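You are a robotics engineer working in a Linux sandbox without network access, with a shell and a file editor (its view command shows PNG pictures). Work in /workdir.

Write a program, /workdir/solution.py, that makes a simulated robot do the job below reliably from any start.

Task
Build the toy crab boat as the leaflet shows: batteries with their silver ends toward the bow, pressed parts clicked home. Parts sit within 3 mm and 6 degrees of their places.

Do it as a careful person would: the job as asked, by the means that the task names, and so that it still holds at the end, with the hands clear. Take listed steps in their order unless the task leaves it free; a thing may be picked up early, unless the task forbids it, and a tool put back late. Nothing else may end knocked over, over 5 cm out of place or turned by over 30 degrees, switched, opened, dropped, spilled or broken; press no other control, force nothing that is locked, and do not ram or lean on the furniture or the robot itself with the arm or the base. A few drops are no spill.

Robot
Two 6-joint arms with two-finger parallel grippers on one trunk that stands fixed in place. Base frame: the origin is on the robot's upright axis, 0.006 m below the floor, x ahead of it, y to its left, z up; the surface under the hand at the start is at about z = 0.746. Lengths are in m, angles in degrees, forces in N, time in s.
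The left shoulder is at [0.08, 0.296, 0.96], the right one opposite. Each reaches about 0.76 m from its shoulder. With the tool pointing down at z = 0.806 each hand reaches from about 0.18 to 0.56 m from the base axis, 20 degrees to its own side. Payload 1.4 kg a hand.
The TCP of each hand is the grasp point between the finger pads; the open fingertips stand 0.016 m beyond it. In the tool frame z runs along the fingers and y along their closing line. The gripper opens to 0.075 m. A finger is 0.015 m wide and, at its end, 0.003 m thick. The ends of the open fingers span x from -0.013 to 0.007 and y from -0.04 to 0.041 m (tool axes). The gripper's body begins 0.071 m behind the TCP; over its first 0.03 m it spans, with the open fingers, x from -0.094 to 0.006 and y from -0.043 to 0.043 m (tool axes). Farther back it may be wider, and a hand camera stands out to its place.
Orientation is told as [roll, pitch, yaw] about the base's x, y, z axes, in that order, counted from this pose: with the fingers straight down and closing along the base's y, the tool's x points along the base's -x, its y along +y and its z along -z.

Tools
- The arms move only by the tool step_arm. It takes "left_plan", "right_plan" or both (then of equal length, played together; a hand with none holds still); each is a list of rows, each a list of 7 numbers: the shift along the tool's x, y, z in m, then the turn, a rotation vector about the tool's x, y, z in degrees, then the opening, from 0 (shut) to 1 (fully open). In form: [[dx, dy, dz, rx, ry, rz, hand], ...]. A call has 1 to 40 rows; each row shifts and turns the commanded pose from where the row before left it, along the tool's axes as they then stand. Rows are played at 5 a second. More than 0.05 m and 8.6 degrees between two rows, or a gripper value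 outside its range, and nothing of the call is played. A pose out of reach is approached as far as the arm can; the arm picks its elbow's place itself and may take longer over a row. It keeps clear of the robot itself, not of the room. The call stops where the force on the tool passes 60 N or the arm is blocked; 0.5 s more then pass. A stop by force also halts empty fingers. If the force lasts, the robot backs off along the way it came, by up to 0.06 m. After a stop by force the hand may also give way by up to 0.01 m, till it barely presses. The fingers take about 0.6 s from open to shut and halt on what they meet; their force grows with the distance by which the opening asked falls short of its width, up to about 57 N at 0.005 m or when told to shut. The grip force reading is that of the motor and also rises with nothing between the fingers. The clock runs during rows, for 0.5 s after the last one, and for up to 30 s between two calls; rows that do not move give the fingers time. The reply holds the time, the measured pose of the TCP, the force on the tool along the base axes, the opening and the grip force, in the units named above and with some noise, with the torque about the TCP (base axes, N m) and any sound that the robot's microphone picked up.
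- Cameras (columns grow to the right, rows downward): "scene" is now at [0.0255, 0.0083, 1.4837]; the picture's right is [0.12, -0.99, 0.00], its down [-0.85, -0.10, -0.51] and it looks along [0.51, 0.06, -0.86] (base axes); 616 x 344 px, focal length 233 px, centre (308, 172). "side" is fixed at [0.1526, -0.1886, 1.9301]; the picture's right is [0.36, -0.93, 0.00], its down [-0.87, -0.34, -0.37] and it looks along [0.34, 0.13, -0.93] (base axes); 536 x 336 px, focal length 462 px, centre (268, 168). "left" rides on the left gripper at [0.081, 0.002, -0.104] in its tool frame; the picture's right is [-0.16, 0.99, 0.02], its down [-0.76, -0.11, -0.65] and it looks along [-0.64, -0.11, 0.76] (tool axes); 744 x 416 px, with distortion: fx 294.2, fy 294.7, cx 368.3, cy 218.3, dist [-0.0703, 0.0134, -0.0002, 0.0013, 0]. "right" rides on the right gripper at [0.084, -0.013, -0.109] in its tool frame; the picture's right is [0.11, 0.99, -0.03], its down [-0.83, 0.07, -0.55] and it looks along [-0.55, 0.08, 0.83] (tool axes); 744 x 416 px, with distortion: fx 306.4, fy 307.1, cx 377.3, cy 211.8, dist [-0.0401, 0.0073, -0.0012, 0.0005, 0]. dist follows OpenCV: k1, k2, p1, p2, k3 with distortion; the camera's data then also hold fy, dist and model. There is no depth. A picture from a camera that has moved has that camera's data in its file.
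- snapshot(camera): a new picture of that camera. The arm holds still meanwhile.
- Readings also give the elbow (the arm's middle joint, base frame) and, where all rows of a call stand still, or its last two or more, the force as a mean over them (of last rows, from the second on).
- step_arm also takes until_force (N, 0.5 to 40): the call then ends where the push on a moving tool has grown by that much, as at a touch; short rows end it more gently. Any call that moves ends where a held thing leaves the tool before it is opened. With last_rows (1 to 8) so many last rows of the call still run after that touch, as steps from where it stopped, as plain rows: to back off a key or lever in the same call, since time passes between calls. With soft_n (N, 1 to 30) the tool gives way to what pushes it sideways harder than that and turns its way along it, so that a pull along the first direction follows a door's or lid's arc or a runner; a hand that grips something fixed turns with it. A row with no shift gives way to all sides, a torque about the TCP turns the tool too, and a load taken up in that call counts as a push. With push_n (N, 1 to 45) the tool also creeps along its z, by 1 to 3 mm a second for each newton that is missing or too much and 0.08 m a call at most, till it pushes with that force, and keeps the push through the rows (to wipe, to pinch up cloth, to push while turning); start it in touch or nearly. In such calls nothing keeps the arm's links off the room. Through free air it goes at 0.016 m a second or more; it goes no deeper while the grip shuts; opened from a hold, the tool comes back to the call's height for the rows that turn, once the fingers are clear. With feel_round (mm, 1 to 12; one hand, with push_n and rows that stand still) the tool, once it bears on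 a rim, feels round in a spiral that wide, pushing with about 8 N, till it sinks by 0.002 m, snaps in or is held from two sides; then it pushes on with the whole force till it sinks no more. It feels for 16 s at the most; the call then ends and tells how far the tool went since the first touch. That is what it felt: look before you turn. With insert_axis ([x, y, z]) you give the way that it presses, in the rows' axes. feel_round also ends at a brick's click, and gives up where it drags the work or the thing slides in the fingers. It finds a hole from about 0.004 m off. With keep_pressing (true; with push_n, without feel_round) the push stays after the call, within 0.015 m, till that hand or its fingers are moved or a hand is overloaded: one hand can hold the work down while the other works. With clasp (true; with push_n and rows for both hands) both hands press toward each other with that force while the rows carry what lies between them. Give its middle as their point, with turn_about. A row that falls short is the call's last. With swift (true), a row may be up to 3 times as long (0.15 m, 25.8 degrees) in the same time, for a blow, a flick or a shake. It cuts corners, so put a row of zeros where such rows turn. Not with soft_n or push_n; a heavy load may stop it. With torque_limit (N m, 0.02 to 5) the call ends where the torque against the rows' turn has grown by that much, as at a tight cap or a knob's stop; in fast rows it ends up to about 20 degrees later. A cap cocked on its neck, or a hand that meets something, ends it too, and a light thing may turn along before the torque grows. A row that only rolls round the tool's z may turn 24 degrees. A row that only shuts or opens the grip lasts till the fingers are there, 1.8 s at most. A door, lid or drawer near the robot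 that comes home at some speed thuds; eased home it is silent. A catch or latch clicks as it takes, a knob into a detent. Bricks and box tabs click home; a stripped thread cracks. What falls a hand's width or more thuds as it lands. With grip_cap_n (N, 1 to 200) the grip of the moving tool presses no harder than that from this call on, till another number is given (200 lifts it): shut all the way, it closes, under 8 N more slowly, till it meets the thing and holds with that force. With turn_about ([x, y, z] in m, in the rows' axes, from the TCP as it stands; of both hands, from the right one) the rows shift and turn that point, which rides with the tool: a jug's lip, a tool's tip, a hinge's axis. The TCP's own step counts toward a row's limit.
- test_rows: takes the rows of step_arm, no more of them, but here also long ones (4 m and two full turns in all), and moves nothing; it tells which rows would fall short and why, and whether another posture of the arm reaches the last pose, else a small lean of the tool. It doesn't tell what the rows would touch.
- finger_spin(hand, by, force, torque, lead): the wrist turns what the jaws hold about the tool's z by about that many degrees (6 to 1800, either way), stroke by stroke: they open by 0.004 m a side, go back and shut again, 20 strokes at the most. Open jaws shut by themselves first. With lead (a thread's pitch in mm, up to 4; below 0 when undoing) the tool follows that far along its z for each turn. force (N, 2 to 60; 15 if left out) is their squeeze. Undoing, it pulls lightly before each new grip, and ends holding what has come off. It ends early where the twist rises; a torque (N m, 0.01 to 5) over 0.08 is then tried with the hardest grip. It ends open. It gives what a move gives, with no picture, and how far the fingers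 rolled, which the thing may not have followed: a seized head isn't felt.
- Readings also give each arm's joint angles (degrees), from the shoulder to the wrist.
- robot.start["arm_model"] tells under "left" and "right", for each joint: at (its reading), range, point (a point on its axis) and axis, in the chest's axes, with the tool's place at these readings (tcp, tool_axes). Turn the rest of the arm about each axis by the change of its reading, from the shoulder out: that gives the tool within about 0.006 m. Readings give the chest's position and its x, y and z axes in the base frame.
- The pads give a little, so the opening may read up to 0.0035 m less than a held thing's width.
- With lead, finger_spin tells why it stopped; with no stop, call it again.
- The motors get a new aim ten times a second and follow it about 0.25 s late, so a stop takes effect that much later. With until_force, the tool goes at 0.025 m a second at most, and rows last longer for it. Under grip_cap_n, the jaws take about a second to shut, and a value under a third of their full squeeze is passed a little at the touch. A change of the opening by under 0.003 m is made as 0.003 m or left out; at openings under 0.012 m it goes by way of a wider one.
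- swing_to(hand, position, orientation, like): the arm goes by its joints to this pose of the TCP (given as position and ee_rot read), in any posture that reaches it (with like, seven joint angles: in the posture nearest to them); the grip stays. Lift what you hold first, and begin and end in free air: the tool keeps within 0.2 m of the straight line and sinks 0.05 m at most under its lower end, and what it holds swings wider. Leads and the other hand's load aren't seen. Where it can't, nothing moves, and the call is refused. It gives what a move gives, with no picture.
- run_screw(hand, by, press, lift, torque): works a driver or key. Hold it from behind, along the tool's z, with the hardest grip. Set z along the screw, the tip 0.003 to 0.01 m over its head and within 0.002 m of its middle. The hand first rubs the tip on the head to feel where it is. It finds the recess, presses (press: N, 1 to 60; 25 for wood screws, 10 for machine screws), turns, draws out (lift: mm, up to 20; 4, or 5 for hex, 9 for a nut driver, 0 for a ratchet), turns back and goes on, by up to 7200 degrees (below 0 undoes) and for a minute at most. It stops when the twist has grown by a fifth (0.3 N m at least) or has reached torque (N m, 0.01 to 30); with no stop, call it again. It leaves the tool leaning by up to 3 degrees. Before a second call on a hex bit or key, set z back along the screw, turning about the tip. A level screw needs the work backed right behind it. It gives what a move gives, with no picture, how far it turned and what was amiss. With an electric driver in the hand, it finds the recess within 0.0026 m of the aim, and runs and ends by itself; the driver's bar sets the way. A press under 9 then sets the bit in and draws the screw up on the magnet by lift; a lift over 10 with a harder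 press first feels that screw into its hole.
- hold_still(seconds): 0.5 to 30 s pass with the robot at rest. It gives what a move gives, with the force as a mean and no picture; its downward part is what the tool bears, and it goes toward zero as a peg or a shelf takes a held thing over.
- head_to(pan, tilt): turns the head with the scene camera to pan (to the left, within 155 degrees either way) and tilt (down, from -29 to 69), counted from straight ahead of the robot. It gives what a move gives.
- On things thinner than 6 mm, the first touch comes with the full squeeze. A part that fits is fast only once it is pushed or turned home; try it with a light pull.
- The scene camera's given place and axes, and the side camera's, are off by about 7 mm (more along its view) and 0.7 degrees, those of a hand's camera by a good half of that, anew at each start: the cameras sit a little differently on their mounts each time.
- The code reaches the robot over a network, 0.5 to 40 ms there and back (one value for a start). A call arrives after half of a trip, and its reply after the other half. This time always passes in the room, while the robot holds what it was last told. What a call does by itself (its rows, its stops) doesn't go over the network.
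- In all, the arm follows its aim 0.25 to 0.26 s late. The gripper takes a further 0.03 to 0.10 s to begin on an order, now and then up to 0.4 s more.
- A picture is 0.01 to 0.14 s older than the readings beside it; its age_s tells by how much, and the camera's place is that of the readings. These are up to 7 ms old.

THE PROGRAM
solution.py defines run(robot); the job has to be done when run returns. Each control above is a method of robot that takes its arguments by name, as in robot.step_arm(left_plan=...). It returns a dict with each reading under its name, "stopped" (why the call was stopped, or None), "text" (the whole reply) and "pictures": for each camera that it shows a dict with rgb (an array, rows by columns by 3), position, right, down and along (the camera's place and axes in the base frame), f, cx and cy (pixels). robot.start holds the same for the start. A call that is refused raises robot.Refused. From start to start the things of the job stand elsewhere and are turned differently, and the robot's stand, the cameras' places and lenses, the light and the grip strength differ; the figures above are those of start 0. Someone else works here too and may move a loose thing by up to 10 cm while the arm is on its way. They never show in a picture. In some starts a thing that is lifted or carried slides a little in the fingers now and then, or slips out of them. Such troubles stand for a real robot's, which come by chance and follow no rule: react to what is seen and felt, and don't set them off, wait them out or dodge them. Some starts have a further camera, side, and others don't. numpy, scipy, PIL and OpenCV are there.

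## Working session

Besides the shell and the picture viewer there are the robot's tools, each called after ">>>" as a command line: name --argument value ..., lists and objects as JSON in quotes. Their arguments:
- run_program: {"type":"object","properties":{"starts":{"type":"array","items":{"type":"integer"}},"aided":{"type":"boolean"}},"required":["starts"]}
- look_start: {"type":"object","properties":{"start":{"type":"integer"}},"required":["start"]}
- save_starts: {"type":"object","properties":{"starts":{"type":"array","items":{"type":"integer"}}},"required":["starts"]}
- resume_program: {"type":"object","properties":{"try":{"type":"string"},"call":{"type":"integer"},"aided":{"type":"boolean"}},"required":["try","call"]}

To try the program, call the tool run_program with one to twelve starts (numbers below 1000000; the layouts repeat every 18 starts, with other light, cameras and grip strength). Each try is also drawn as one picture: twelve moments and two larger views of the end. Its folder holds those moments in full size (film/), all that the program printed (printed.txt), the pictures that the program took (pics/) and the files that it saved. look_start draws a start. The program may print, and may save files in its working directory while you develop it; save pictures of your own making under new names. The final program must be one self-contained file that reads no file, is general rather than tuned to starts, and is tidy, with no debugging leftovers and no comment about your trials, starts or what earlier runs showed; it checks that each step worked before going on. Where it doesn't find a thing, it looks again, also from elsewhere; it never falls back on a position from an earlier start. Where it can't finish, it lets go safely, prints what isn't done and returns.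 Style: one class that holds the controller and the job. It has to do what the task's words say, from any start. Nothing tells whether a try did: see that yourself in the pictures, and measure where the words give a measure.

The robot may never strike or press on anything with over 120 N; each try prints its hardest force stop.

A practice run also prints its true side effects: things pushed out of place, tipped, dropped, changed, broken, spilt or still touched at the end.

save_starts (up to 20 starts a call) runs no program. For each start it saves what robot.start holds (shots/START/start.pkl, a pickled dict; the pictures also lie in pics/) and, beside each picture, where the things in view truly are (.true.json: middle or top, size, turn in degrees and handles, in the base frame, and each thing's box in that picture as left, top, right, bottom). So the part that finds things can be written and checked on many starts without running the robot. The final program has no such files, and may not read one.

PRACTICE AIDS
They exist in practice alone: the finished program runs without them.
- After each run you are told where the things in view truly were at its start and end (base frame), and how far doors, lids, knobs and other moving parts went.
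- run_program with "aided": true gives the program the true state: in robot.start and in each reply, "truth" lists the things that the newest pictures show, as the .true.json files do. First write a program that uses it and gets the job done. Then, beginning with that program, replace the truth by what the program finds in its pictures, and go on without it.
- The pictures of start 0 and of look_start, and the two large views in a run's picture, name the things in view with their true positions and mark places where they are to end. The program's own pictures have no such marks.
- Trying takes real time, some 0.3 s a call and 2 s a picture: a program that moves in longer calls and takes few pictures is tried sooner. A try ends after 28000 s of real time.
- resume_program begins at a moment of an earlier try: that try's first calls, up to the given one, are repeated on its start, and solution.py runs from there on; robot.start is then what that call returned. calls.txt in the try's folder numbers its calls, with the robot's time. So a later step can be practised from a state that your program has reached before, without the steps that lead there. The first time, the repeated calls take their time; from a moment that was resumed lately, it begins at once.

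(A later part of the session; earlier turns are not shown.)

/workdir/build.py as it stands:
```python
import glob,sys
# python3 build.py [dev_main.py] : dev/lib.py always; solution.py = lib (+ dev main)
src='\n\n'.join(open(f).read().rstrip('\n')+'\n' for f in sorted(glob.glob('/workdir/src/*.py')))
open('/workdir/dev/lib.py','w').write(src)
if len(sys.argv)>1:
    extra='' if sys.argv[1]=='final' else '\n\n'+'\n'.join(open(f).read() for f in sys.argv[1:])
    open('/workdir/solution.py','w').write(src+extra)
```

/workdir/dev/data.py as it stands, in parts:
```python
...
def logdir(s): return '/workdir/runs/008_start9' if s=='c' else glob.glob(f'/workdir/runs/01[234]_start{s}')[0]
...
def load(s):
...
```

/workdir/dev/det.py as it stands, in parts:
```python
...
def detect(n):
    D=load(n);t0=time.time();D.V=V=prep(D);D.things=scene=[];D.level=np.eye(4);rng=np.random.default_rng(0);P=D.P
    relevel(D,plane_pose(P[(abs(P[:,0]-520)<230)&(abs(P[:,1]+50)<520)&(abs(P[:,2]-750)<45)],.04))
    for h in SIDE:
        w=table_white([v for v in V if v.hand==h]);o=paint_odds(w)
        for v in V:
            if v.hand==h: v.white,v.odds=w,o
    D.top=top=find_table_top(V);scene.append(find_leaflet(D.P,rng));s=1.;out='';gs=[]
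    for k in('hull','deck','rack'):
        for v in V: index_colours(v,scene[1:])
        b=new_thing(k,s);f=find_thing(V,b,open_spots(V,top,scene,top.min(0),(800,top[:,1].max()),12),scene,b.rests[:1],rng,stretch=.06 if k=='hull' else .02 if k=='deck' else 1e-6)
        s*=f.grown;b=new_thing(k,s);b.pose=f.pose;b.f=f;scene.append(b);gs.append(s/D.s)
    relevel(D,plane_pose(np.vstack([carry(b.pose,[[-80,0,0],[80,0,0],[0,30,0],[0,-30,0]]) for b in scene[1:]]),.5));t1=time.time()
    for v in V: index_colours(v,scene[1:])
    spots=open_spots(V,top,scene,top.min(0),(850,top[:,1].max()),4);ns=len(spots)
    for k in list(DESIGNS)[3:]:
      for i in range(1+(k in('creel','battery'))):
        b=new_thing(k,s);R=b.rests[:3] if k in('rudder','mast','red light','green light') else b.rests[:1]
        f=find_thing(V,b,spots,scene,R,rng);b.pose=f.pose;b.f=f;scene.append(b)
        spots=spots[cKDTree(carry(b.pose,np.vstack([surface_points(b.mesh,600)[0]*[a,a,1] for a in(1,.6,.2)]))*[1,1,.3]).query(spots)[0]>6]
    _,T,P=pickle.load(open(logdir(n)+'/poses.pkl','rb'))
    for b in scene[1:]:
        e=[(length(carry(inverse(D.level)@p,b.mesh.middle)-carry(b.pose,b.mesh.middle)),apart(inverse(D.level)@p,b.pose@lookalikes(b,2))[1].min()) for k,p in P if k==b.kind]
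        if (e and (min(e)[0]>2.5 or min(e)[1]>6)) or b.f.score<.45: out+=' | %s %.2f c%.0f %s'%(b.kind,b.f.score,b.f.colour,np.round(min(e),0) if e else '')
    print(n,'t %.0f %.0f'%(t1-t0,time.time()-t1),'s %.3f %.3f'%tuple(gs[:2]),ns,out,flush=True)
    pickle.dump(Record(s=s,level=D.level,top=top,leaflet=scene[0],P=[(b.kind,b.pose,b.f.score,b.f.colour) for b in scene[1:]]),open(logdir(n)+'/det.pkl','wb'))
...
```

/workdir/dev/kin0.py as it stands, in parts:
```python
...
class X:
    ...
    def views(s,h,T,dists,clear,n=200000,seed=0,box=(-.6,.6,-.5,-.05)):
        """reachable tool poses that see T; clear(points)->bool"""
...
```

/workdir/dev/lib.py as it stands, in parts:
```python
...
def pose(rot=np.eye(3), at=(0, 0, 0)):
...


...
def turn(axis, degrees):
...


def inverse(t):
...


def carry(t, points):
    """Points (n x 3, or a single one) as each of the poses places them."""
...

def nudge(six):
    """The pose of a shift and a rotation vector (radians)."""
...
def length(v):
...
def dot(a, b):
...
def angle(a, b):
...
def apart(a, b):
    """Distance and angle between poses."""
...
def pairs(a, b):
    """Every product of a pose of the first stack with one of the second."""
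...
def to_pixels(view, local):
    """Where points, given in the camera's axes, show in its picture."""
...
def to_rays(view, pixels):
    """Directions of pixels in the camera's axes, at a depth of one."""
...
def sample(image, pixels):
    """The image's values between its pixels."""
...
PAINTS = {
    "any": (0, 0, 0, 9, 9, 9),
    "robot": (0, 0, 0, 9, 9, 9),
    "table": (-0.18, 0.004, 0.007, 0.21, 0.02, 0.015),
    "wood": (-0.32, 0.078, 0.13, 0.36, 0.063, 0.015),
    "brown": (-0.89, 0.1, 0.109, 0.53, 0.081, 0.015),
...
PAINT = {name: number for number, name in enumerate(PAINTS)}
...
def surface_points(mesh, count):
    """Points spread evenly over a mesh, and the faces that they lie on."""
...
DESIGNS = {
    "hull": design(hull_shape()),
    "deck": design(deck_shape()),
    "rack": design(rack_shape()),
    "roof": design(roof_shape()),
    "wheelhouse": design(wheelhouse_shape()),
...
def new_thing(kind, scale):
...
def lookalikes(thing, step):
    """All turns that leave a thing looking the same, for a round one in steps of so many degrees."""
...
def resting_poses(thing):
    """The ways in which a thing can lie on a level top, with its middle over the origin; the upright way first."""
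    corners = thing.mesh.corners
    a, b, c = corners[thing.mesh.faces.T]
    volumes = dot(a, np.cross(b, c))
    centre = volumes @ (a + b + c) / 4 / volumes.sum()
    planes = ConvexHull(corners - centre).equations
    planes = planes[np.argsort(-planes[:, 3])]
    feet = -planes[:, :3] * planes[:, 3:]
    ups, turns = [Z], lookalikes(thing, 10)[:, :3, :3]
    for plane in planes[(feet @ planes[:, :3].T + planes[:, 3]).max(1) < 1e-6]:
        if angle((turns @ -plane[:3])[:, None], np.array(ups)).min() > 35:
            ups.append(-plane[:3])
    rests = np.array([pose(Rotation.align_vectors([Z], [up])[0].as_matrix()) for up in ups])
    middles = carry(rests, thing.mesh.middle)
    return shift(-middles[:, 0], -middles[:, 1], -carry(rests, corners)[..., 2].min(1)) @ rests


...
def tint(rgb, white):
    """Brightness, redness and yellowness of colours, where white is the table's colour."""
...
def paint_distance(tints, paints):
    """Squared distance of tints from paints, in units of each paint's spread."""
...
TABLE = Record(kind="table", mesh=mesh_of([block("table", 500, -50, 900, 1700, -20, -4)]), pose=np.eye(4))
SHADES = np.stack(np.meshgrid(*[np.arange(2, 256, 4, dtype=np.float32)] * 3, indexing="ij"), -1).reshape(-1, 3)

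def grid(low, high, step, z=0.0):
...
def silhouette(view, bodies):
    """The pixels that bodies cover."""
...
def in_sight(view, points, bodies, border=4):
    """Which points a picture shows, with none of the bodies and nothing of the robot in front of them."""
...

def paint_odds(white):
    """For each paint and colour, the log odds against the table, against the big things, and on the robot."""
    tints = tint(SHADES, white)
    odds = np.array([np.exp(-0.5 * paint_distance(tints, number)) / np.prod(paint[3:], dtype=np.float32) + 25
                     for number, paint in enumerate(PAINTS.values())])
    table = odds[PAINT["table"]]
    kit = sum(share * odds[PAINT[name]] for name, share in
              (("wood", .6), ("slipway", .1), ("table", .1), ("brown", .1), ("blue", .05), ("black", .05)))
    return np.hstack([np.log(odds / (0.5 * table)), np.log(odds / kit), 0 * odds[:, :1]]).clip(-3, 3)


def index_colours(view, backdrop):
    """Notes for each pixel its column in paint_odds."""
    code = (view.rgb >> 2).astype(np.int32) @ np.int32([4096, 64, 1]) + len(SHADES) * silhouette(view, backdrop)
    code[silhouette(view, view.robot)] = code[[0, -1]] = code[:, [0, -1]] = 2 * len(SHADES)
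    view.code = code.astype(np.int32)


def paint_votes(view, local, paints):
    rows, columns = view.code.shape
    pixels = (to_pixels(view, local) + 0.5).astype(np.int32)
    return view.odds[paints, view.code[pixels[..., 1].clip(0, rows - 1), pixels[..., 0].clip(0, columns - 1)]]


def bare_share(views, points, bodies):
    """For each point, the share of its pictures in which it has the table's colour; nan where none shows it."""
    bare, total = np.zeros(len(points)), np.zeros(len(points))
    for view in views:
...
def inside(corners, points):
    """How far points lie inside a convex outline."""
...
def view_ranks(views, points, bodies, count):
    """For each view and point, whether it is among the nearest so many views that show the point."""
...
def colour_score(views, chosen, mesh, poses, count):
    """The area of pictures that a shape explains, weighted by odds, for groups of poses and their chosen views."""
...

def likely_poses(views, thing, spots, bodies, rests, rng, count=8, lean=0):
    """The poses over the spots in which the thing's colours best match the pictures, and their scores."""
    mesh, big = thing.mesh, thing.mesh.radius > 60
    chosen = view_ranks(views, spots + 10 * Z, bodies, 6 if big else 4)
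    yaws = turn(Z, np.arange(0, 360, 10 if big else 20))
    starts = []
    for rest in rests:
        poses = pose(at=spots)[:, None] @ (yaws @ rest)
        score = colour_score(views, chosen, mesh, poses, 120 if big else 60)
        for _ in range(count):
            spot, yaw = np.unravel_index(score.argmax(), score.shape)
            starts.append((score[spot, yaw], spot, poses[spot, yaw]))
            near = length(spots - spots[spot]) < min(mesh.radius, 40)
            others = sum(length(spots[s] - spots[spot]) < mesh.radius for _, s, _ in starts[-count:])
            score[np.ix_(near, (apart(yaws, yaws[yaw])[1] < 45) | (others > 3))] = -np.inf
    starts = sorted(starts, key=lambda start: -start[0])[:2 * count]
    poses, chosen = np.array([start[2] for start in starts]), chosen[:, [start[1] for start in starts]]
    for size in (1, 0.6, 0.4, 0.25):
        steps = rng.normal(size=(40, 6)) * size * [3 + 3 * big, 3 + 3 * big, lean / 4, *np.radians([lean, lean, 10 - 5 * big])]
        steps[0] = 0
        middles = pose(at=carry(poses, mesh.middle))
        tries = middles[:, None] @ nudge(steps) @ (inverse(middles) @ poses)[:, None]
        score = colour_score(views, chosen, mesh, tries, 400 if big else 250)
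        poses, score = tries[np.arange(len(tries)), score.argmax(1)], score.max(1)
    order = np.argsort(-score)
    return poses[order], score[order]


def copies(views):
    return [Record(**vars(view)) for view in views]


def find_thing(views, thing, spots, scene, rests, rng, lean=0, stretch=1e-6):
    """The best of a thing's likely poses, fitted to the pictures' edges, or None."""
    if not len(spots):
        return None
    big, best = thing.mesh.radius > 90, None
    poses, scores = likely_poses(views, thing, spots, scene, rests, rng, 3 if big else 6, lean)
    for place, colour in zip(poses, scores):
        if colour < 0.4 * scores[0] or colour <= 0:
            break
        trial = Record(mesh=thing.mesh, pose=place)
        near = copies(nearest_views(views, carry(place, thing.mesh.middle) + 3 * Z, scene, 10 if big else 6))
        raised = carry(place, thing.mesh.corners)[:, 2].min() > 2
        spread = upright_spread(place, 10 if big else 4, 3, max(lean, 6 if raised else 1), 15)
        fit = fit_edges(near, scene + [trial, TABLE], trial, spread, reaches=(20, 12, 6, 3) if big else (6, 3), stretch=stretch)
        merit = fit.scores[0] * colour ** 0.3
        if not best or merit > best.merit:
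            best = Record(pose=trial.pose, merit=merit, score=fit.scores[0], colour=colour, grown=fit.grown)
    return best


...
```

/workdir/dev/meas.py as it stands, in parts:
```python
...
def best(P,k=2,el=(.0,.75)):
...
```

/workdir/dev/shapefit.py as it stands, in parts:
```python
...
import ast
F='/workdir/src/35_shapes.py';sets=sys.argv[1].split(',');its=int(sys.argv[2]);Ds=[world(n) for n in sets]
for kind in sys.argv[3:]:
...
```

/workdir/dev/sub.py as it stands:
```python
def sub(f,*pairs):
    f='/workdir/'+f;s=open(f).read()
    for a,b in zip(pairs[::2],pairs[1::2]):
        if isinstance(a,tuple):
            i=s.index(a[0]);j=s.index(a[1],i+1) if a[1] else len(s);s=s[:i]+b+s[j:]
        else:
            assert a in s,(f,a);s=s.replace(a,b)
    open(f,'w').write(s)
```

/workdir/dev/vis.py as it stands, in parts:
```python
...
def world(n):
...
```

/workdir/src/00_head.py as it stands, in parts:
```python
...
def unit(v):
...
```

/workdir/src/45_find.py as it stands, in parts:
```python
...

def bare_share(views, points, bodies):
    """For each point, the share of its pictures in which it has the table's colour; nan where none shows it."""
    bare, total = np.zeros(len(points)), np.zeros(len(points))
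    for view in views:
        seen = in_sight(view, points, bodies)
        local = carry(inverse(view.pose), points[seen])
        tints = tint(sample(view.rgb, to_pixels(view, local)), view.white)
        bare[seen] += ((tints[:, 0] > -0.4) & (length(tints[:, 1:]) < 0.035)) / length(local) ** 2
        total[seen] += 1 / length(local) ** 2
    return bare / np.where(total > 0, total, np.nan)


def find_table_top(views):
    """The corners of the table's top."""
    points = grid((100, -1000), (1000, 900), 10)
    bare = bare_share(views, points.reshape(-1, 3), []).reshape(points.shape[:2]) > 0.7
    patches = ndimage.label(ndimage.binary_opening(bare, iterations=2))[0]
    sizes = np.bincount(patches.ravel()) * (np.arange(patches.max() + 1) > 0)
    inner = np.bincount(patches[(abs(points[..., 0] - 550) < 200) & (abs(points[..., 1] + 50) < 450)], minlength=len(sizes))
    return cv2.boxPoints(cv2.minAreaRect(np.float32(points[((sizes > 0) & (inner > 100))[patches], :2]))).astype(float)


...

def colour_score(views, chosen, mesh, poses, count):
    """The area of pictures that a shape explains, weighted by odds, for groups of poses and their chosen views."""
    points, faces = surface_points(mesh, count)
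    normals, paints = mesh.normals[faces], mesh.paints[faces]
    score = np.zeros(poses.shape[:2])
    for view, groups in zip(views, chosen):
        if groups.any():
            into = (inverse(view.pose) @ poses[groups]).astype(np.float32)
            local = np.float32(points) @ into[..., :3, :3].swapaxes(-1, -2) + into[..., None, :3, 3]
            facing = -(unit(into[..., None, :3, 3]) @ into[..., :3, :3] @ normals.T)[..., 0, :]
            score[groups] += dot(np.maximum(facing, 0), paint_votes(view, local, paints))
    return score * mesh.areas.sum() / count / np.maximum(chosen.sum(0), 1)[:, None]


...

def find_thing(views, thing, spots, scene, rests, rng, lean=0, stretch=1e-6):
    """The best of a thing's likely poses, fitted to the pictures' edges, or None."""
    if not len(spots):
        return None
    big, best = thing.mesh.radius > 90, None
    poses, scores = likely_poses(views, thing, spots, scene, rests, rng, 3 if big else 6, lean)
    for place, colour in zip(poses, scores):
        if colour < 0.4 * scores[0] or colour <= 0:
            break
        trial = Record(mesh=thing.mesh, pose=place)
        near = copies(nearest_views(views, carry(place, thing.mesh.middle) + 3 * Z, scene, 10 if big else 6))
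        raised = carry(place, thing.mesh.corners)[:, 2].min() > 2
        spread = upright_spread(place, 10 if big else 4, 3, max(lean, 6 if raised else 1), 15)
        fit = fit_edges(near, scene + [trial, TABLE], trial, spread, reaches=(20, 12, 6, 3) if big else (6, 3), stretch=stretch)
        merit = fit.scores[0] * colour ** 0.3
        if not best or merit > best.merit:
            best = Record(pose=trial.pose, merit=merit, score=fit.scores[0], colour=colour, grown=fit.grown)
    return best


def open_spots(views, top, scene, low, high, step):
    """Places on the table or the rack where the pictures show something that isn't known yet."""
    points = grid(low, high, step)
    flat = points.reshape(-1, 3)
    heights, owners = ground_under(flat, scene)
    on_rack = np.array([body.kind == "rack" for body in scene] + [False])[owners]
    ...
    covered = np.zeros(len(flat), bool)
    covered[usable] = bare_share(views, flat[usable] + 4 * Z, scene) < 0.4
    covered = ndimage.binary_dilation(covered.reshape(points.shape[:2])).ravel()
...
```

View /workdir/start0/pics/000_scene.png

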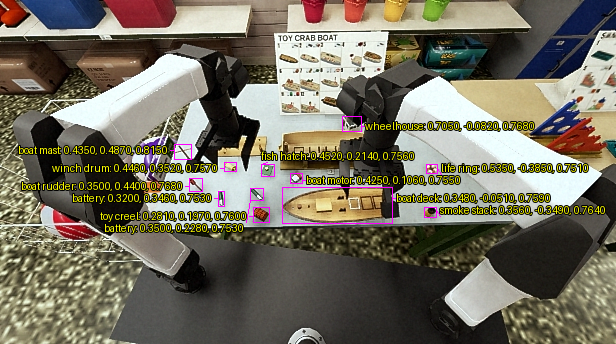

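View /workdir/dev/leaflet.png

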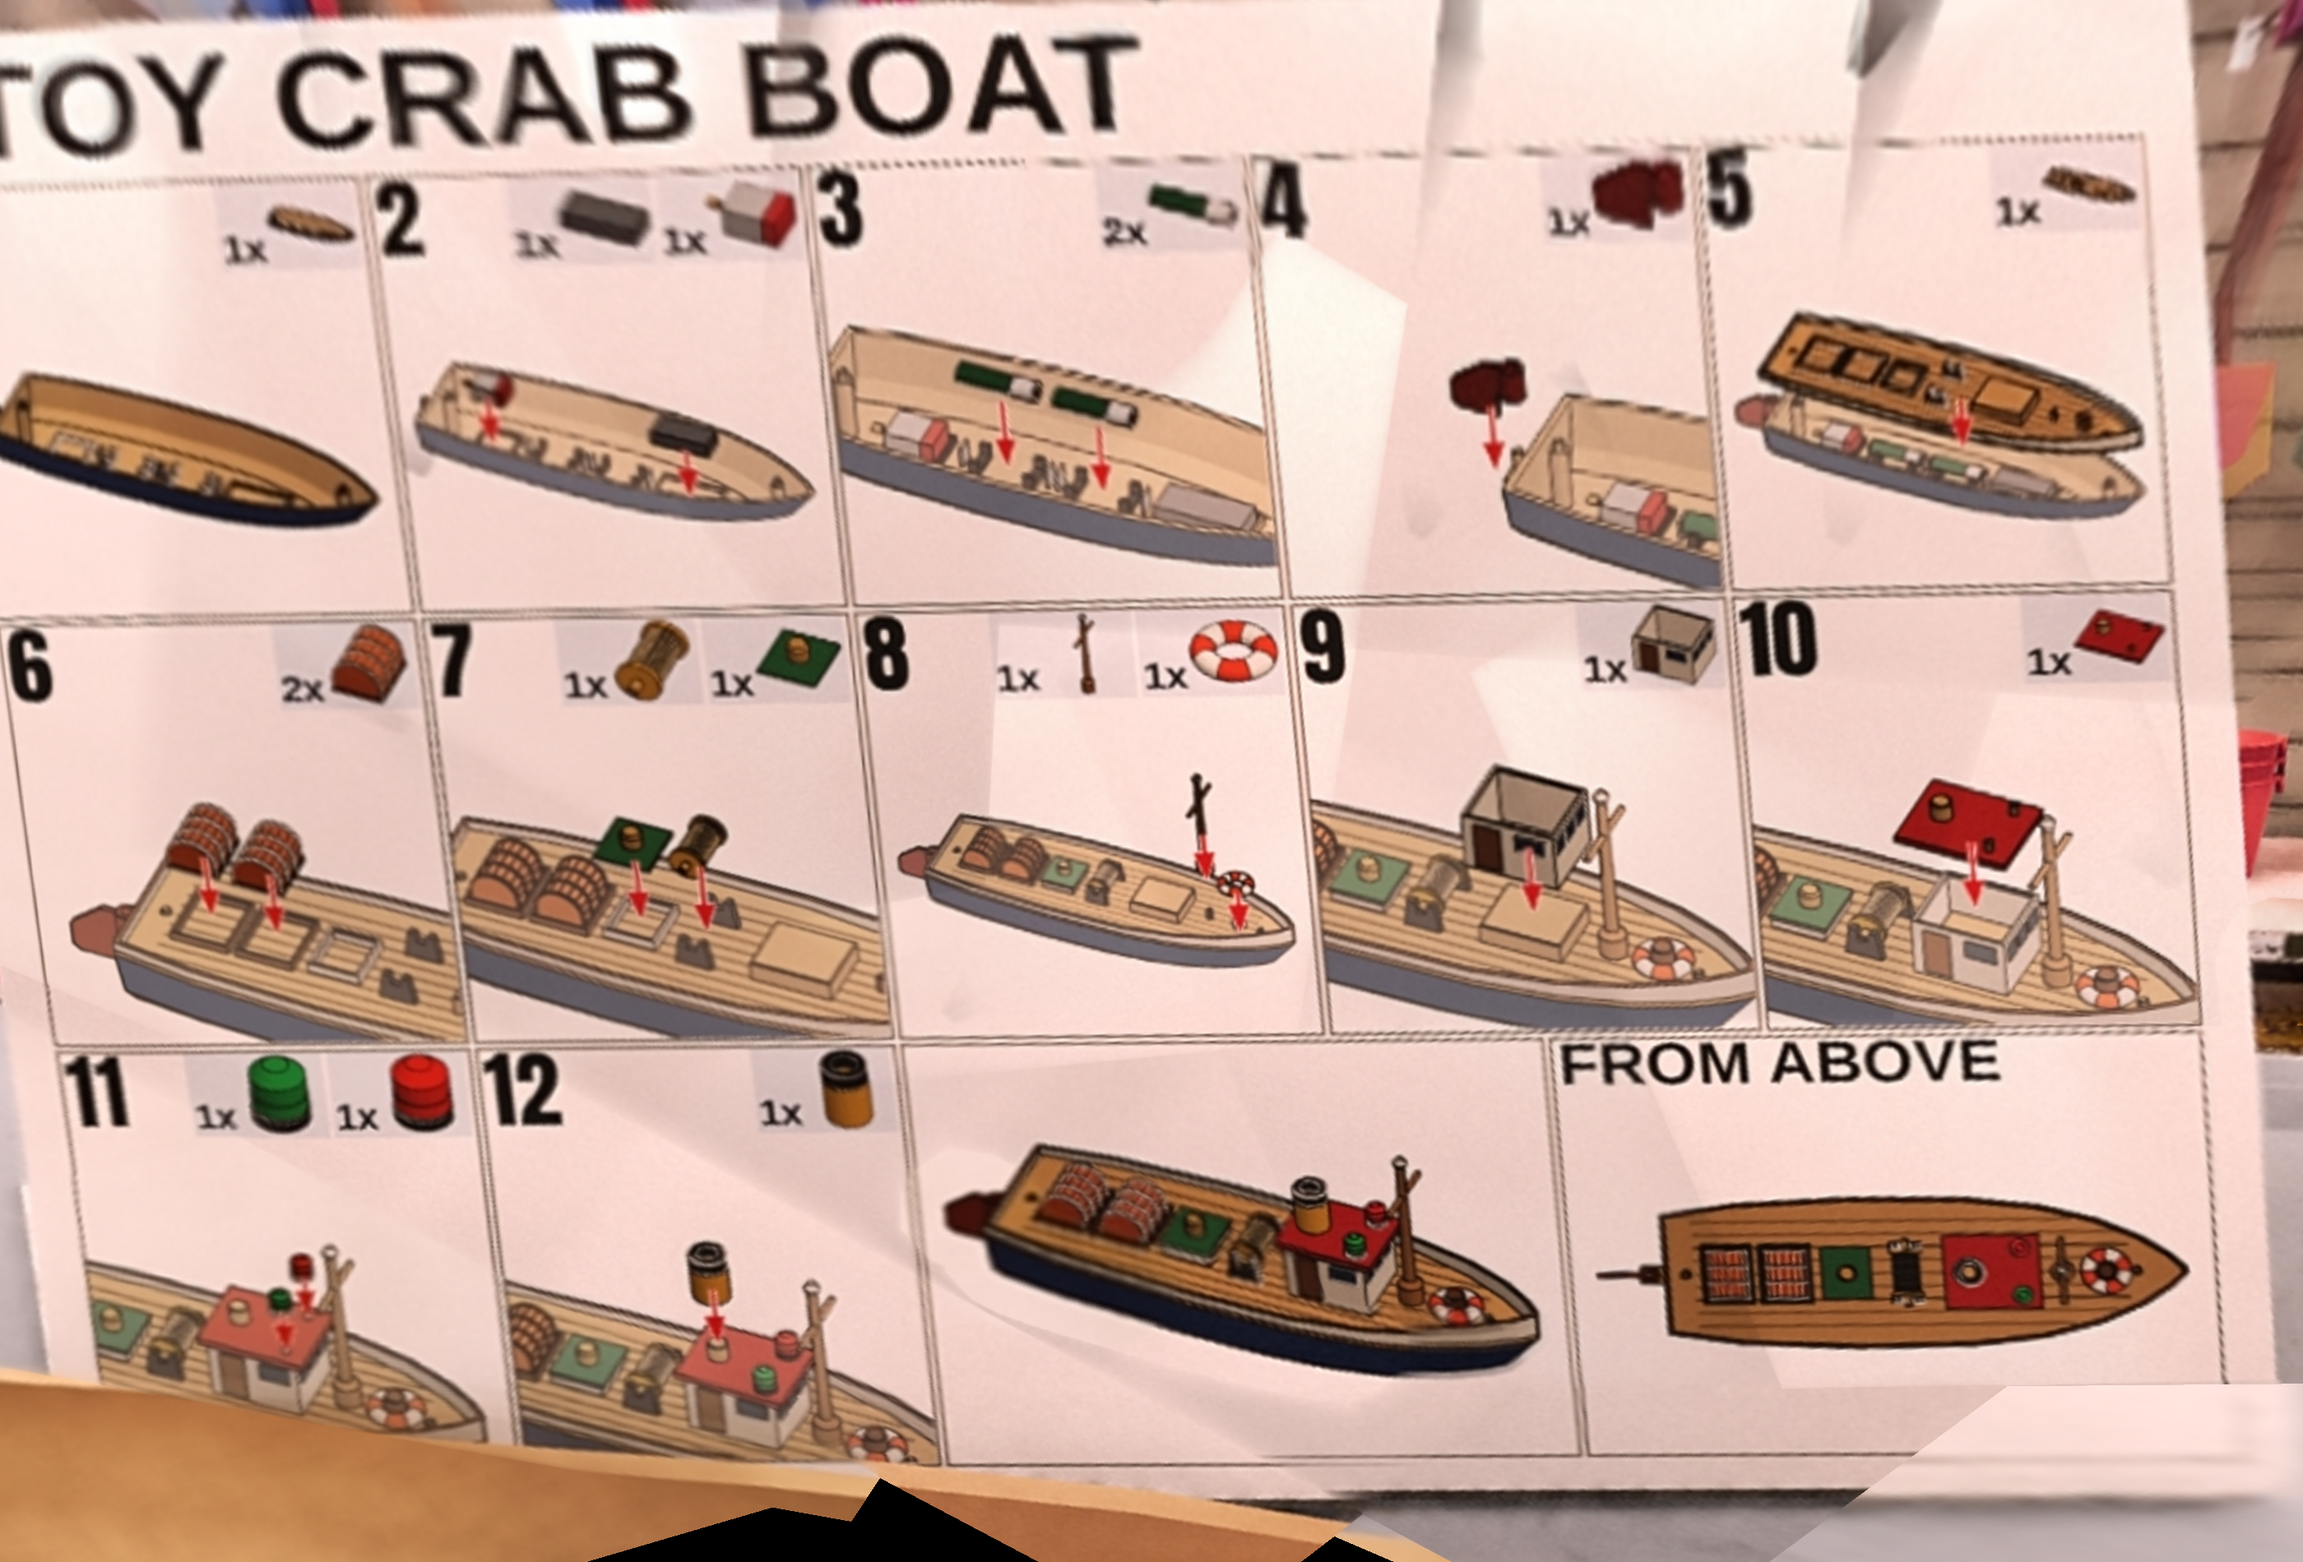

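```bash
cd /workdir; cat > /tmp/e.py <<'EOF'
import sys;sys.path.insert(0,'/workdir/dev')
from sub import sub
sub('src/35_shapes.py',
('    planes = planes[np.argsort','    rests = np.array'),
'''    feet = -planes[:, :3] * planes[:, 3:]
    steady = -planes[(feet @ planes[:, :3].T + planes[:, 3]).max(1) < 1e-6, :3]
    ups, turns = [Z], lookalikes(thing, 10)[:, :3, :3]
    for way in (Y, -Y, X, -X, -Z):
        up = steady[(steady @ way).argmax()]
        if angle(up, way) < 25 and angle((turns @ up)[:, None], np.array(ups)).min() > 35:
            ups.append(up)
''')
sub('src/45_find.py',
('def paint_odds','def paint_votes'),
'''def paint_odds(white):
    """For each paint and colour, the log odds in front of the table, of the big things and of the room."""
    tints = tint(SHADES, white)
    odds = np.array([np.exp(-0.5 * paint_distance(tints, number)) / np.prod(paint[3:], dtype=np.float32) + 25
                     for number, paint in enumerate(PAINTS.values())])
    kit = sum(share * odds[PAINT[name]] for name, share in
              (("wood", .6), ("slipway", .1), ("table", .1), ("brown", .1), ("blue", .05), ("black", .05)))
    return np.hstack([np.log(odds / (0.5 * odds[PAINT["table"]])), np.log(odds / kit),
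                      np.log(odds / 100).clip(max=0.3), 0 * odds[:, :1]]).clip(-3, 3)


def index_colours(view, top, scene):
    """Notes for each pixel its column in paint_odds; the robot and the small things that are known count for nothing."""
    big = [body for body in scene if body.kind in BIG]
    small = [body for body in scene if body.kind in DESIGNS and body.kind not in BIG]
    rows, columns = view.rgb.shape[:2]
    ways = to_rays(view, grid((1.5, 1.5), (columns, rows), 4)[..., :2].swapaxes(0, 1)) @ view.pose[:3, :3].T
    ground = view.pose[:3, 3] + ways * view.pose[2, 3] / np.maximum(-ways[:, 2:], 1e-3)
    room = cv2.resize(inside(top, ground).reshape(rows // 4, -1), (columns, rows)) < 0
    room |= silhouette(view, [body for body in scene if body.kind == "leaflet"])
    code = (view.rgb >> 2).astype(np.int32) @ np.int32([4096, 64, 1])
    code += len(SHADES) * np.where(silhouette(view, big), 1, 2 * room)
    code[silhouette(view, view.robot + small)] = code[[0, -1]] = code[:, [0, -1]] = 3 * len(SHADES)
    view.code = code


''',
('def likely_poses','def copies'),
'''def painted_spots(views, chosen, mesh, spots, most):
    """The indices of the spots round which the pictures show most of a shape's colours."""
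    votes = np.zeros(len(spots))
    for view, good in zip(views, chosen):
        local = carry(inverse(view.pose), spots[good] + 6 * Z)
        votes[good] += paint_votes(view, local[:, None], np.unique(mesh.paints)).max(1)
    votes = np.r_[np.maximum(votes / np.maximum(chosen.sum(0), 1), 0) ** 2, 0]
    return np.argsort(-votes[cKDTree(spots).query(spots, 21, distance_upper_bound=10)[1]].sum(1))[:most]


def likely_poses(views, thing, spots, bodies, rests, rng, count, lean):
    """The poses over the spots in which the thing's colours best match the pictures, and their scores."""
    mesh, big, long = thing.mesh, thing.kind in BIG, thing.mesh.radius > 55
    chosen = view_ranks(views, spots + 10 * Z, bodies, 8 if long else 4)
    if not big:
        kept = painted_spots(views, chosen, mesh, spots, 700)
        spots, chosen = spots[kept], chosen[:, kept]
    yaws, same = turn(Z, np.arange(0, 360, 10 if long else 18)), lookalikes(thing, 30)
    poses = pose(at=spots)[:, None] @ pairs(yaws, rests)
    score = colour_score(views, chosen, mesh, poses, 120 if long else 60)
    starts = []
    for _ in range(2 * count):
        spot, way = np.unravel_index(score.argmax(), score.shape)
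        starts.append((spot, way))
        rivals = sum(length(spots[other] - spots[spot]) < min(1.5 * mesh.radius, 70) for other, _ in starts)
        alike = apart(poses[0, :, None], poses[0, way] @ same)[1].min(1) < 40
        score[np.ix_(length(spots - spots[spot]) < min(mesh.radius, 60), alike | (rivals > 4))] = -np.inf
    poses, chosen = poses[tuple(np.transpose(starts))], chosen[:, [spot for spot, _ in starts]]
    for size in (1, 1, 0.6, 0.4, 0.25):
        steps = rng.normal(size=(40, 6)) * size * [3 + 4 * big, 3 + 4 * big, lean / 4, *np.radians([lean, lean, 10 - 6 * long])]
        steps[0] = 0
        middles = pose(at=carry(poses, mesh.middle))
        tries = middles[:, None] @ nudge(steps) @ (inverse(middles) @ poses)[:, None]
        score = colour_score(views, chosen, mesh, tries, 500 if long else 250)
        poses, score = tries[np.arange(len(tries)), score.argmax(1)], score.max(1)
    order = np.argsort(-score)[:count]
    return poses[order], score[order]


''',
('    big, best = thing.mesh.radius > 90','        trial = Record(mesh'),
'''    big, best = thing.kind in BIG, None
    for place, colour in zip(*likely_poses(views, thing, spots, scene, rests, rng, 8, lean)):
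        if colour <= 0 or best and best.merit > 0.8 * colour ** 0.2:
            break
''',
'colour ** 0.3','colour ** 0.2',
'SHADES = np','BIG = ("hull", "deck", "rack")\nSHADES = np')
sub('dev/det.py','index_colours(v,scene[1:])','index_colours(v,top,scene)',
"b.pose=f.pose;b.f=f;scene.append(b)\n        spots","b.pose=f.pose;b.f=f;scene.append(b)\n        for v in V: v.code[silhouette(v,[b])]=3*len(SHADES)\n        spots",
"b.rests[:3] if k in('rudder','mast','red light','green light')","b.rests[:3 if k=='rudder' else 2] if k in('rudder','mast','red light','green light')")
EOF
python3 /tmp/e.py; python3 build.py; cd dev; python3 -c "
from lib import *
np.set_printoptions(precision=2,suppress=True,linewidth=200)
for k in DESIGNS: print(k,new_thing(k,1).rests[:,2,:3].round(2).tolist())
"; (python3 det.py 0 1 2 & python3 det.py 17 3 4; wait)
```

```text
hull [[0.0, 0.0, 1.0], [0.99, 0.0, -0.15], [0.0, 0.0, -1.0]]
deck [[0.0, 0.0, 1.0], [-0.01, 1.0, 0.0], [-0.01, -1.0, 0.0], [1.0, 0.0, 0.0], [-1.0, 0.0, 0.0], [-0.01, 0.0, -1.0]]
rack [[0.0, 0.0, 1.0], [0.0, 1.0, 0.0], [0.0, -1.0, 0.0], [1.0, 0.0, 0.0], [-1.0, 0.0, 0.0], [0.2, 0.0, -0.98]]
roof [[0.0, 0.0, 1.0], [-0.11, 0.0, -0.99]]
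wheelhouse [[0.0, 0.0, 1.0], [0.0, 1.0, 0.0], [0.0, -1.0, 0.0], [1.0, 0.0, 0.0], [-1.0, 0.0, 0.02], [0.0, 0.0, -1.0]]
creel [[0.0, 0.0, 1.0], [0.0, 1.0, -0.01], [0.99, -0.0, -0.15], [0.17, -0.0, -0.99]]
hatch [[0.0, 0.0, 1.0], [0.0, 1.0, 0.0], [1.0, 0.0, 0.0], [0.0, 0.0, -1.0]]
ballast [[0.0, 0.0, 1.0], [0.0, 1.0, 0.0], [1.0, 0.0, 0.0]]
battery [[0.0, 0.0, 1.0], [1.0, 0.0, 0.0], [-1.0, 0.0, 0.0]]
ring [[0.0, 0.0, 1.0]]
rudder [[0.0, 0.0, 1.0], [0.14, 0.99, -0.0], [0.14, -0.99, -0.0], [0.2, 0.0, -0.98]]
stack [[0.0, 0.0, 1.0], [-0.13, 0.99, 0.0], [0.0, 0.0, -1.0]]
drum [[0.0, 0.0, 1.0], [0.0, 1.0, 0.0]]
motor [[0.0, 0.0, 1.0], [0.0, 1.0, 0.0], [1.0, 0.0, 0.0], [-1.0, 0.0, 0.0]]
mast [[0.0, 0.0, 1.0], [0.99, 0.13, -0.03], [0.0, 0.0, -1.0]]
red light [[0.0, 0.0, 1.0], [0.13, 0.99, -0.03], [0.0, 0.0, -1.0]]
green light [[0.0, 0.0, 1.0], [0.13, 0.99, -0.03], [0.0, 0.0, -1.0]]
0 t 18 15 s 1.001 1.001 4973 
17 t 19 16 s 0.998 0.998 4786 
1 t 19 15 s 1.000 1.000 4980  | creel 0.63 c4967 [5. 3.] | battery 0.72 c863 [3. 5.]
3 t 21 16 s 1.001 1.000 5072  | creel 0.71 c4693 [3. 1.]
2 t 18 16 s 0.998 0.999 4231  | ballast 0.11 c182 [559.  51.] | stack 0.22 c191 [643.   1.] | mast 0.27 c935 [334.  94.]
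4 t 18 15 s 0.998 0.997 4167  | wheelhouse 0.54 c3338 [3. 1.]
```

```bash
cd /workdir/dev; (python3 det.py 5 6 7 8 9 10 & python3 det.py 11 12 13 14 15 16; wait); python3 showdet.py 2 10
```

```text
11 t 19 13 s 1.001 1.001 4767 
5 t 19 14 s 1.001 1.001 4842 
12 t 17 14 s 0.999 1.000 4711 
6 t 17 13 s 1.001 1.003 4972 
13 t 19 17 s 1.001 1.002 4663 
7 t 22 18 s 0.999 0.999 4775  | ballast 0.26 c972 [545.  56.]
8 t 22 17 s 1.000 0.998 5012  | battery 0.45 c543 [ 4. 11.]
14 t 24 19 s 1.000 1.000 5508  | rudder 0.20 c2593 [357. 160.]
9 t 20 17 s 1.000 1.000 4986  | wheelhouse 0.24 c2561 [ 4. 72.]
15 t 21 17 s 1.000 1.001 5103 
16 t 21 16 s 1.000 1.000 5197 
10 t 22 17 s 1.000 1.001 6450 
```

View /workdir/dev/v.png

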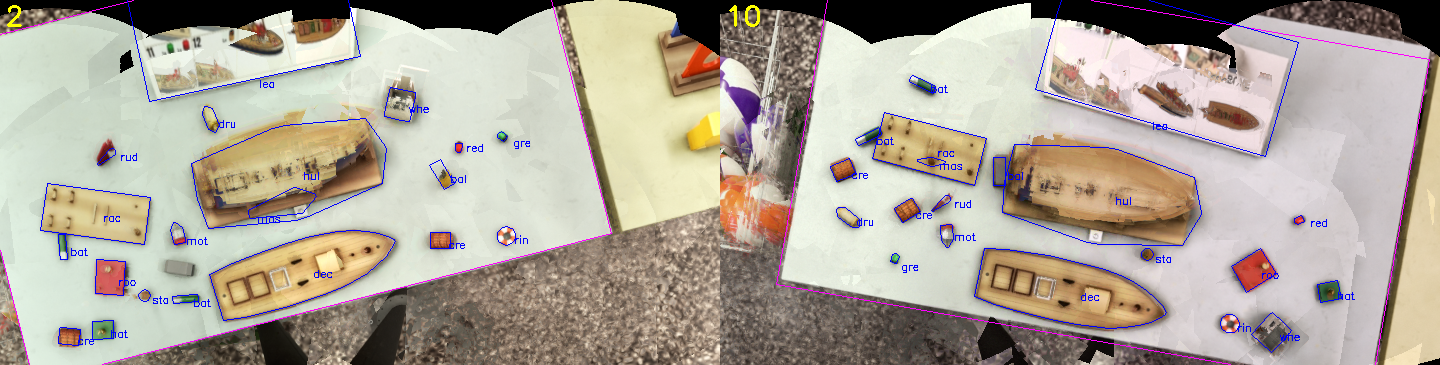

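```bash
cd /workdir/dev; cat paints.py; cat > /tmp/a.py <<'EOF'
import sys;sys.path.insert(0,'/workdir/dev')
from det import *
rows=[];sheets=[]
for n in range(18):
    D=world(n);R=pickle.load(open(logdir(n)+'/det.pkl','rb'));lf=R.leaflet;lf.pose=R.level@lf.pose
    for h in SIDE:
        V=[v for v in D.V if v.hand==h];o=[tint(V[0].white,[200]*3)]
        for k,pn in(('leaflet','any'),('ballast','lead'),('deck','wood'),('wheelhouse','white')):
            bs=[b for b in D.things+[lf] if b.kind==k];c=[np.zeros((0,3))]
            for b in bs:
                p,f=surface_points(b.mesh,1500);p=carry(b.pose,(p+.5*b.mesh.normals[f])[b.mesh.paints[f]==PAINT[pn]])
                for v in V: c.append(sample(v.rgb,to_pixels(v,carry(inverse(v.pose),p)))[in_sight(v,p,D.things+[lf])])
            c=np.vstack(c).astype(float)
            if k=='leaflet': c=c[c.min(1)>.75*c.max(1)]
            o.append(tint(np.median(c,0),[200]*3) if len(c) else np.full(3,np.nan))
        rows.append(o)
r=np.array(rows)
for i,nm in((0,'table'),(1,'leaflet'),(3,'wood')):
    print(nm,[(100*np.nanstd(r[:,j]-r[:,i],0)).round(1).tolist() for j in range(5)])
print((100*np.nanmean(r[:,1]-r[:,0],0)));print(100*np.nanstd(r,0))
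print(np.round(100*(r[::2,2]-r[::2,0])).T);print(np.round(100*(r[::2,2]-r[::2,1])).T)
EOF
python3 /tmp/a.py
```

```text
from vis import *
from sub import sub
rng=np.random.default_rng(0);C={}
for n in ['c']+list(range(18)):
    D=world(n)
    for b in D.things:
        for v in best_views(D.V,carry(b.pose,b.mesh.middle),8):
            e=visible_edges(v,b,D.scene,600)
            if len(e.points)<5: continue
            ac,sp,w=edge_candidates(v,b.pose,e,1);T=inverse(v.pose)@b.pose;px=to_pixels(v,carry(T,e.points));o=np.where(w[:,0]>.02,sp[:,0]-dot(px,ac),0)
            for side,sg in enumerate((-1,1)):
                t=tint(sample(v.rgb,px+ac*(o+sg*1.6)[:,None]).astype(np.float32),v.white)
                for p in set(e.paints[:,side]):
                    if p in b.mesh.paints or p==2: C.setdefault(p,{}).setdefault(b.kind,[]).append(t[e.paints[:,side]==p])
out='PAINTS = {\n'
for name,p in PAINT.items():
    r=(0,0,0,9,9,9)
    if p>1 and p in C:
        t=np.vstack([rng.permutation(np.vstack(x))[:4000] for x in C[p].values()]);m=np.median(t,0);u=unit(m[1:]);d=t-m;d=np.c_[d[:,0],d[:,1:]@u,d[:,1]*u[1]-d[:,2]*u[0]]
        r=tuple(round(float(x),2 if i%3==0 else 3) for i,x in enumerate(np.r_[m,np.maximum(np.percentile(abs(d),68,axis=0),[.2,.02,.015])]))
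        if len(C[p])>1 and p!=2 and len(sys.argv)>1: print(name,*['%s%s'%(k,np.median(np.vstack(x),0)) for k,x in C[p].items()])
    out+='    "%s": %s,\n'%(name,r)
sub('src/30_mesh.py',('PAINTS = {','}\nPAINT ='),out)
if len(sys.argv)>1: print(out)
table [[0.0, 0.0, 0.0], [7.2, 0.5, 0.4], [16.7, 2.1, 2.8], [8.9, 1.4, 1.9], [10.8, 0.8, 0.9]]
leaflet [[7.2, 0.5, 0.4], [0.0, 0.0, 0.0], [15.8, 2.1, 2.9], [6.5, 1.4, 1.8], [8.7, 0.9, 1.1]]
wood [[8.9, 1.4, 1.9], [6.5, 1.4, 1.8], [14.4, 2.4, 3.3], [0.0, 0.0, 0.0], [10.7, 1.5, 2.0]]
[7.44 0.91 0.94]
[[11.9   1.67  1.07]
 [ 8.66  1.54  1.15]
 [17.11  2.94  3.07]
 [10.56  2.5   2.52]
 [10.27  1.78  1.5 ]]
[[-51. -73. -35. -45. -59. -65. -69. -28. -69. -50. -71. -58. -43. -43. -96. -49. -62. -46.]
 [  2.   1.   1.   1.   1.   1.   0.   0.   0.   1.   2.   1.   1.   0.   3.   1.   0.   0.]
 [  1.   0.   1.  -1.  -0.   2.   1.  -1.  -0.   1.   2.   0.  -1.  -0.   1.   0.   1.  -1.]]
[[ -59.  -78.  -44.  -58.  -66.  -68.  -80.  -47.  -59.  -60.  -78.  -70.  -47.  -56. -100.  -54.  -59.  -44.]
 [   1.    0.    0.   -0.    1.    0.   -1.   -0.   -1.    0.    1.   -0.   -0.    0.    2.   -0.   -0.   -1.]
 [   0.   -1.    1.   -2.   -1.    0.   -0.   -1.   -2.   -1.    1.   -1.   -1.   -1.   -0.   -1.   -0.   -1.]]
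```

```bash
cd /workdir; cat > /tmp/e.py <<'EOF'
import sys;sys.path.insert(0,'/workdir/dev')
from sub import sub
sub('src/45_find.py',
'(tints[:, 0] > -0.4)','(tints[:, 0] > darkest)','def bare_share(views, points, bodies):','def bare_share(views, points, bodies, darkest):',
'points.reshape(-1, 3), [])','points.reshape(-1, 3), [], -0.4)','4 * Z, scene) < 0.4','4 * Z, scene, -0.23) < 0.4',
'''    return np.hstack([np.log(odds / (0.5 * odds[PAINT["table"]])),''','''    table = 12 + odds[PAINT["table"]] * (0.2 + np.exp(-0.5 * (tints[:, 0] / 0.12) ** 2))
    return np.hstack([np.log(odds / table),''',
'rng, lean=0, stretch=1e-6):','rng, count=8, lean=0, stretch=1e-6):','rests, rng, 8, lean','rests, rng, count, lean',
'    return best\n','    return best if best and best.score > 0.36 else None\n')
sub('dev/det.py',('    for k in list(DESIGNS)[3:]','        for v in V: v.code'),'''    for ps,k in itertools.product((0,1),list(DESIGNS)[3:]):
      for i in range(1+(k in('creel','battery'))-sum(b.kind==k for b in scene)):
        b=new_thing(k,s);R=b.rests if ps else b.rests[:3 if k=='rudder' else 2] if k in('rudder','mast','red light','green light') else b.rests[:1]
        f=find_thing(V,b,spots,scene,R,rng,(8,24)[ps])
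        if not f: out+=' | no %s %d'%(k,ps);continue
        b.pose=f.pose;b.f=f;scene.append(b)
''')
EOF
python3 /tmp/e.py; python3 build.py; cd dev; (python3 det.py 2 7 & python3 det.py 9 14; wait); python3 showdet.py 9 14
```

```text
2 t 21 17 s 0.998 0.999 5089 
9 t 21 29 s 1.000 1.001 6241  | no wheelhouse 0 | no ballast 0 | no motor 0 | no green light 0 | no wheelhouse 1
7 t 26 22 s 0.999 0.999 5963  | no ballast 0 | wheelhouse 0.43 c2314 [ 4. 90.] | ballast 0.47 c507 [699.  59.]
14 t 28 26 s 1.000 1.000 6642  | no rudder 0
```

View /workdir/dev/v.png

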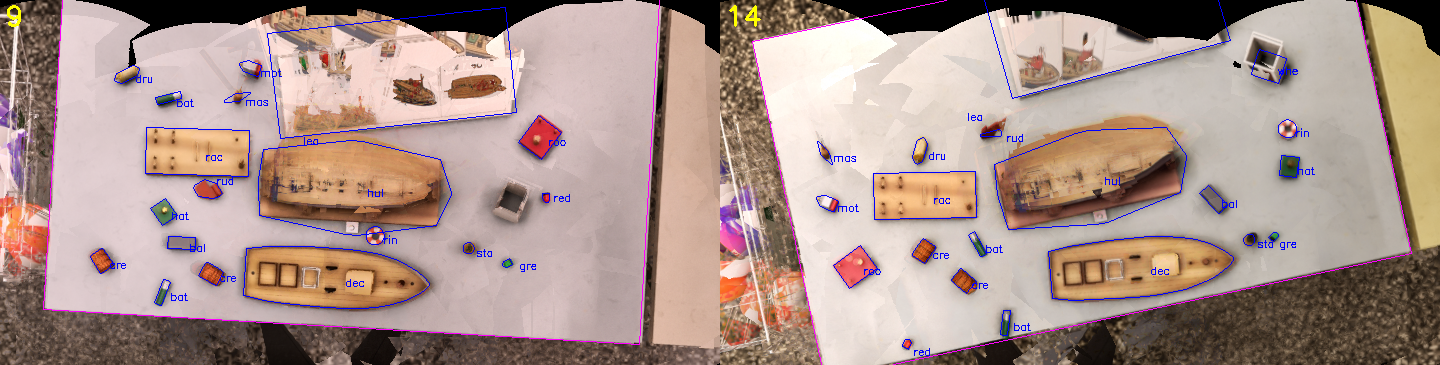

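```bash
cd /workdir; cat > /tmp/e.py <<'EOF'
import sys;sys.path.insert(0,'/workdir/dev')
from sub import sub
sub('src/45_find.py',
'''    view.code = code
''','''    slope = cv2.Sobel(view.rgb, cv2.CV_32F, 1, 0) + 1j * cv2.Sobel(view.rgb, cv2.CV_32F, 0, 1)
    grain = -(slope ** 2).sum(2) / ((abs(slope) ** 2).sum(2) + 9000) * (code < 2 * len(SHADES))
    grain = cv2.GaussianBlur(np.float32(np.dstack([grain.real, grain.imag])), None, 2)
    view.code, view.grain = code, np.int8(127 * grain)
''',
'''    """Notes for each pixel its column in paint_odds; the robot and the small things that are known count for nothing."""''',
'''    """Notes for each pixel its column in paint_odds and the doubled direction of the edges near it.

    The robot, and the small things that are known, count for nothing."""''',
('def paint_votes','def bare_share'),
'''def pixel_cells(view, local):
    rows, columns = view.code.shape
    pixels = (to_pixels(view, local) + 0.5).astype(np.int32)
    return pixels[..., 1].clip(0, rows - 1), pixels[..., 0].clip(0, columns - 1)


def paint_votes(view, local, paints):
    return view.odds[paints, view.code[pixel_cells(view, local)]]


def edge_votes(view, local, along):
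    """How well the picture's edges run along the given directions, at points in the camera's axes."""
    x, y = np.moveaxis(unit(along[..., :2] * local[..., 2:] - local[..., :2] * along[..., 2:]), -1, 0)
    grain = view.grain[pixel_cells(view, local)]
    return (grain[..., 0] * (x * x - y * y) + grain[..., 1] * (2 * x * y)) / 127


''',
('def colour_score','def painted_spots'),
'''def rough_score(views, chosen, mesh, poses, count):
    """How much of the pictures a shape explains by its colours and creases, for groups of poses and their views."""
    points, faces = surface_points(mesh, count)
    a, b = mesh.corners[mesh.edges[mesh.marked].T]
    run = np.cumsum(length(b - a))
    steps = (np.arange(count // 2) + 0.5) * run[-1] / (count // 2)
    edge = np.searchsorted(run, steps)
    along = unit(b - a)[edge]
    points = np.float32(np.vstack([points, b[edge] - (run[edge] - steps)[:, None] * along]))
    beside = mesh.normals[mesh.beside[mesh.marked][edge].T]
    score = np.zeros(poses.shape[:2])
    for view, groups in zip(views, chosen):
        for group in np.array_split(np.flatnonzero(groups), groups.sum() * poses.shape[1] * count // 60000 + 1):
            into = np.float32(inverse(view.pose) @ poses[group])
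            local, eye = carry(into, points), -(unit(into[..., None, :3, 3]) @ into[..., :3, :3])[..., 0, :]
            colours = paint_votes(view, local[..., :count, :], mesh.paints[faces])
            edges = edge_votes(view, local[..., count:, :], along @ into[..., :3, :3].swapaxes(-1, -2))
            score[group] += dot(np.maximum(eye @ mesh.normals[faces].T, 0), colours) * mesh.areas.sum() / count
            score[group] += dot(np.maximum(eye @ beside[0].T, eye @ beside[1].T) > 0, edges) * 60 * run[-1] / count
    return score / np.maximum(chosen.sum(0), 1)[:, None]


''','colour_score','rough_score','spots, 700)','spots, 100 * count)',
'    return np.argsort(-votes[cK','    return np.argsort(-votes[cK',
'''np.unique(mesh.paints)).max(1)
''','''np.unique(mesh.paints)).max(1)
        votes[good] += length(view.grain[pixel_cells(view, local)] / 30)
''')
sub('dev/det.py','for v in V: v.code[silhouette(v,[b])]=3*len(SHADES)','for v in V: m=silhouette(v,[b]);v.code[m]=3*len(SHADES);v.grain[m]=0',
"    for k in('hull','deck','rack'):\n        for v in V: index_colours(v,top,scene)","    for k in('hull','deck','rack'):\n        for v in V: index_colours(v,top,scene)")
EOF
python3 /tmp/e.py; python3 build.py; cd dev; (python3 det.py 2 7 0 1 3 4 5 6 8 & python3 det.py 9 14 10 11 12 13 15 16 17; wait)
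```

```text
2 t 34 32 s 0.998 0.999 5089 
9 t 36 39 s 1.000 1.001 6224  | no green light 0
7 t 37 51 s 0.999 0.999 5957  | no ballast 0 | no red light 0 | no green light 0
14 t 39 43 s 1.000 1.000 6645  | no red light 0 | no green light 0 | no red light 1 | no green light 1
0 t 36 29 s 1.001 1.001 6043 
10 t 38 29 s 1.001 1.001 7622 
11 t 34 27 s 1.001 1.001 6311 
1 t 35 36 s 1.000 1.000 6335  | no green light 0 | no green light 1 | creel 0.63 c13976 [5. 3.] | battery 0.72 c1294 [3. 5.] | red light 0.38 c1490 [ 2. 89.]
12 t 32 28 s 0.999 1.000 6164 
3 t 34 31 s 1.001 1.000 6260  | creel 0.71 c11426 [3. 1.] | green light 0.42 c1260 [ 3. 90.]
13 t 30 37 s 1.001 1.002 5768  | no red light 0 | no green light 0 | no red light 1 | no green light 1
4 t 31 29 s 0.998 0.997 5168  | wheelhouse 0.54 c13625 [3. 1.] | red light 0.42 c1310 [ 1. 92.]
5 t 30 26 s 1.001 1.001 5823 
15 t 30 27 s 1.000 1.001 6162 
6 t 28 25 s 1.001 1.002 5944 
16 t 29 33 s 1.000 1.000 6515  | no red light 0 | no green light 0 | no red light 1 | green light 0.44 c1541 [ 2. 91.]
8 t 25 26 s 1.000 0.999 6110  | no red light 0 | no red light 1 | battery 0.45 c956 [ 4. 12.] | green light 0.43 c1103 [ 2. 88.]
Still running in the background as job /tmp/bash_jobs.1000/0975784bda4e (pid 3176).
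```

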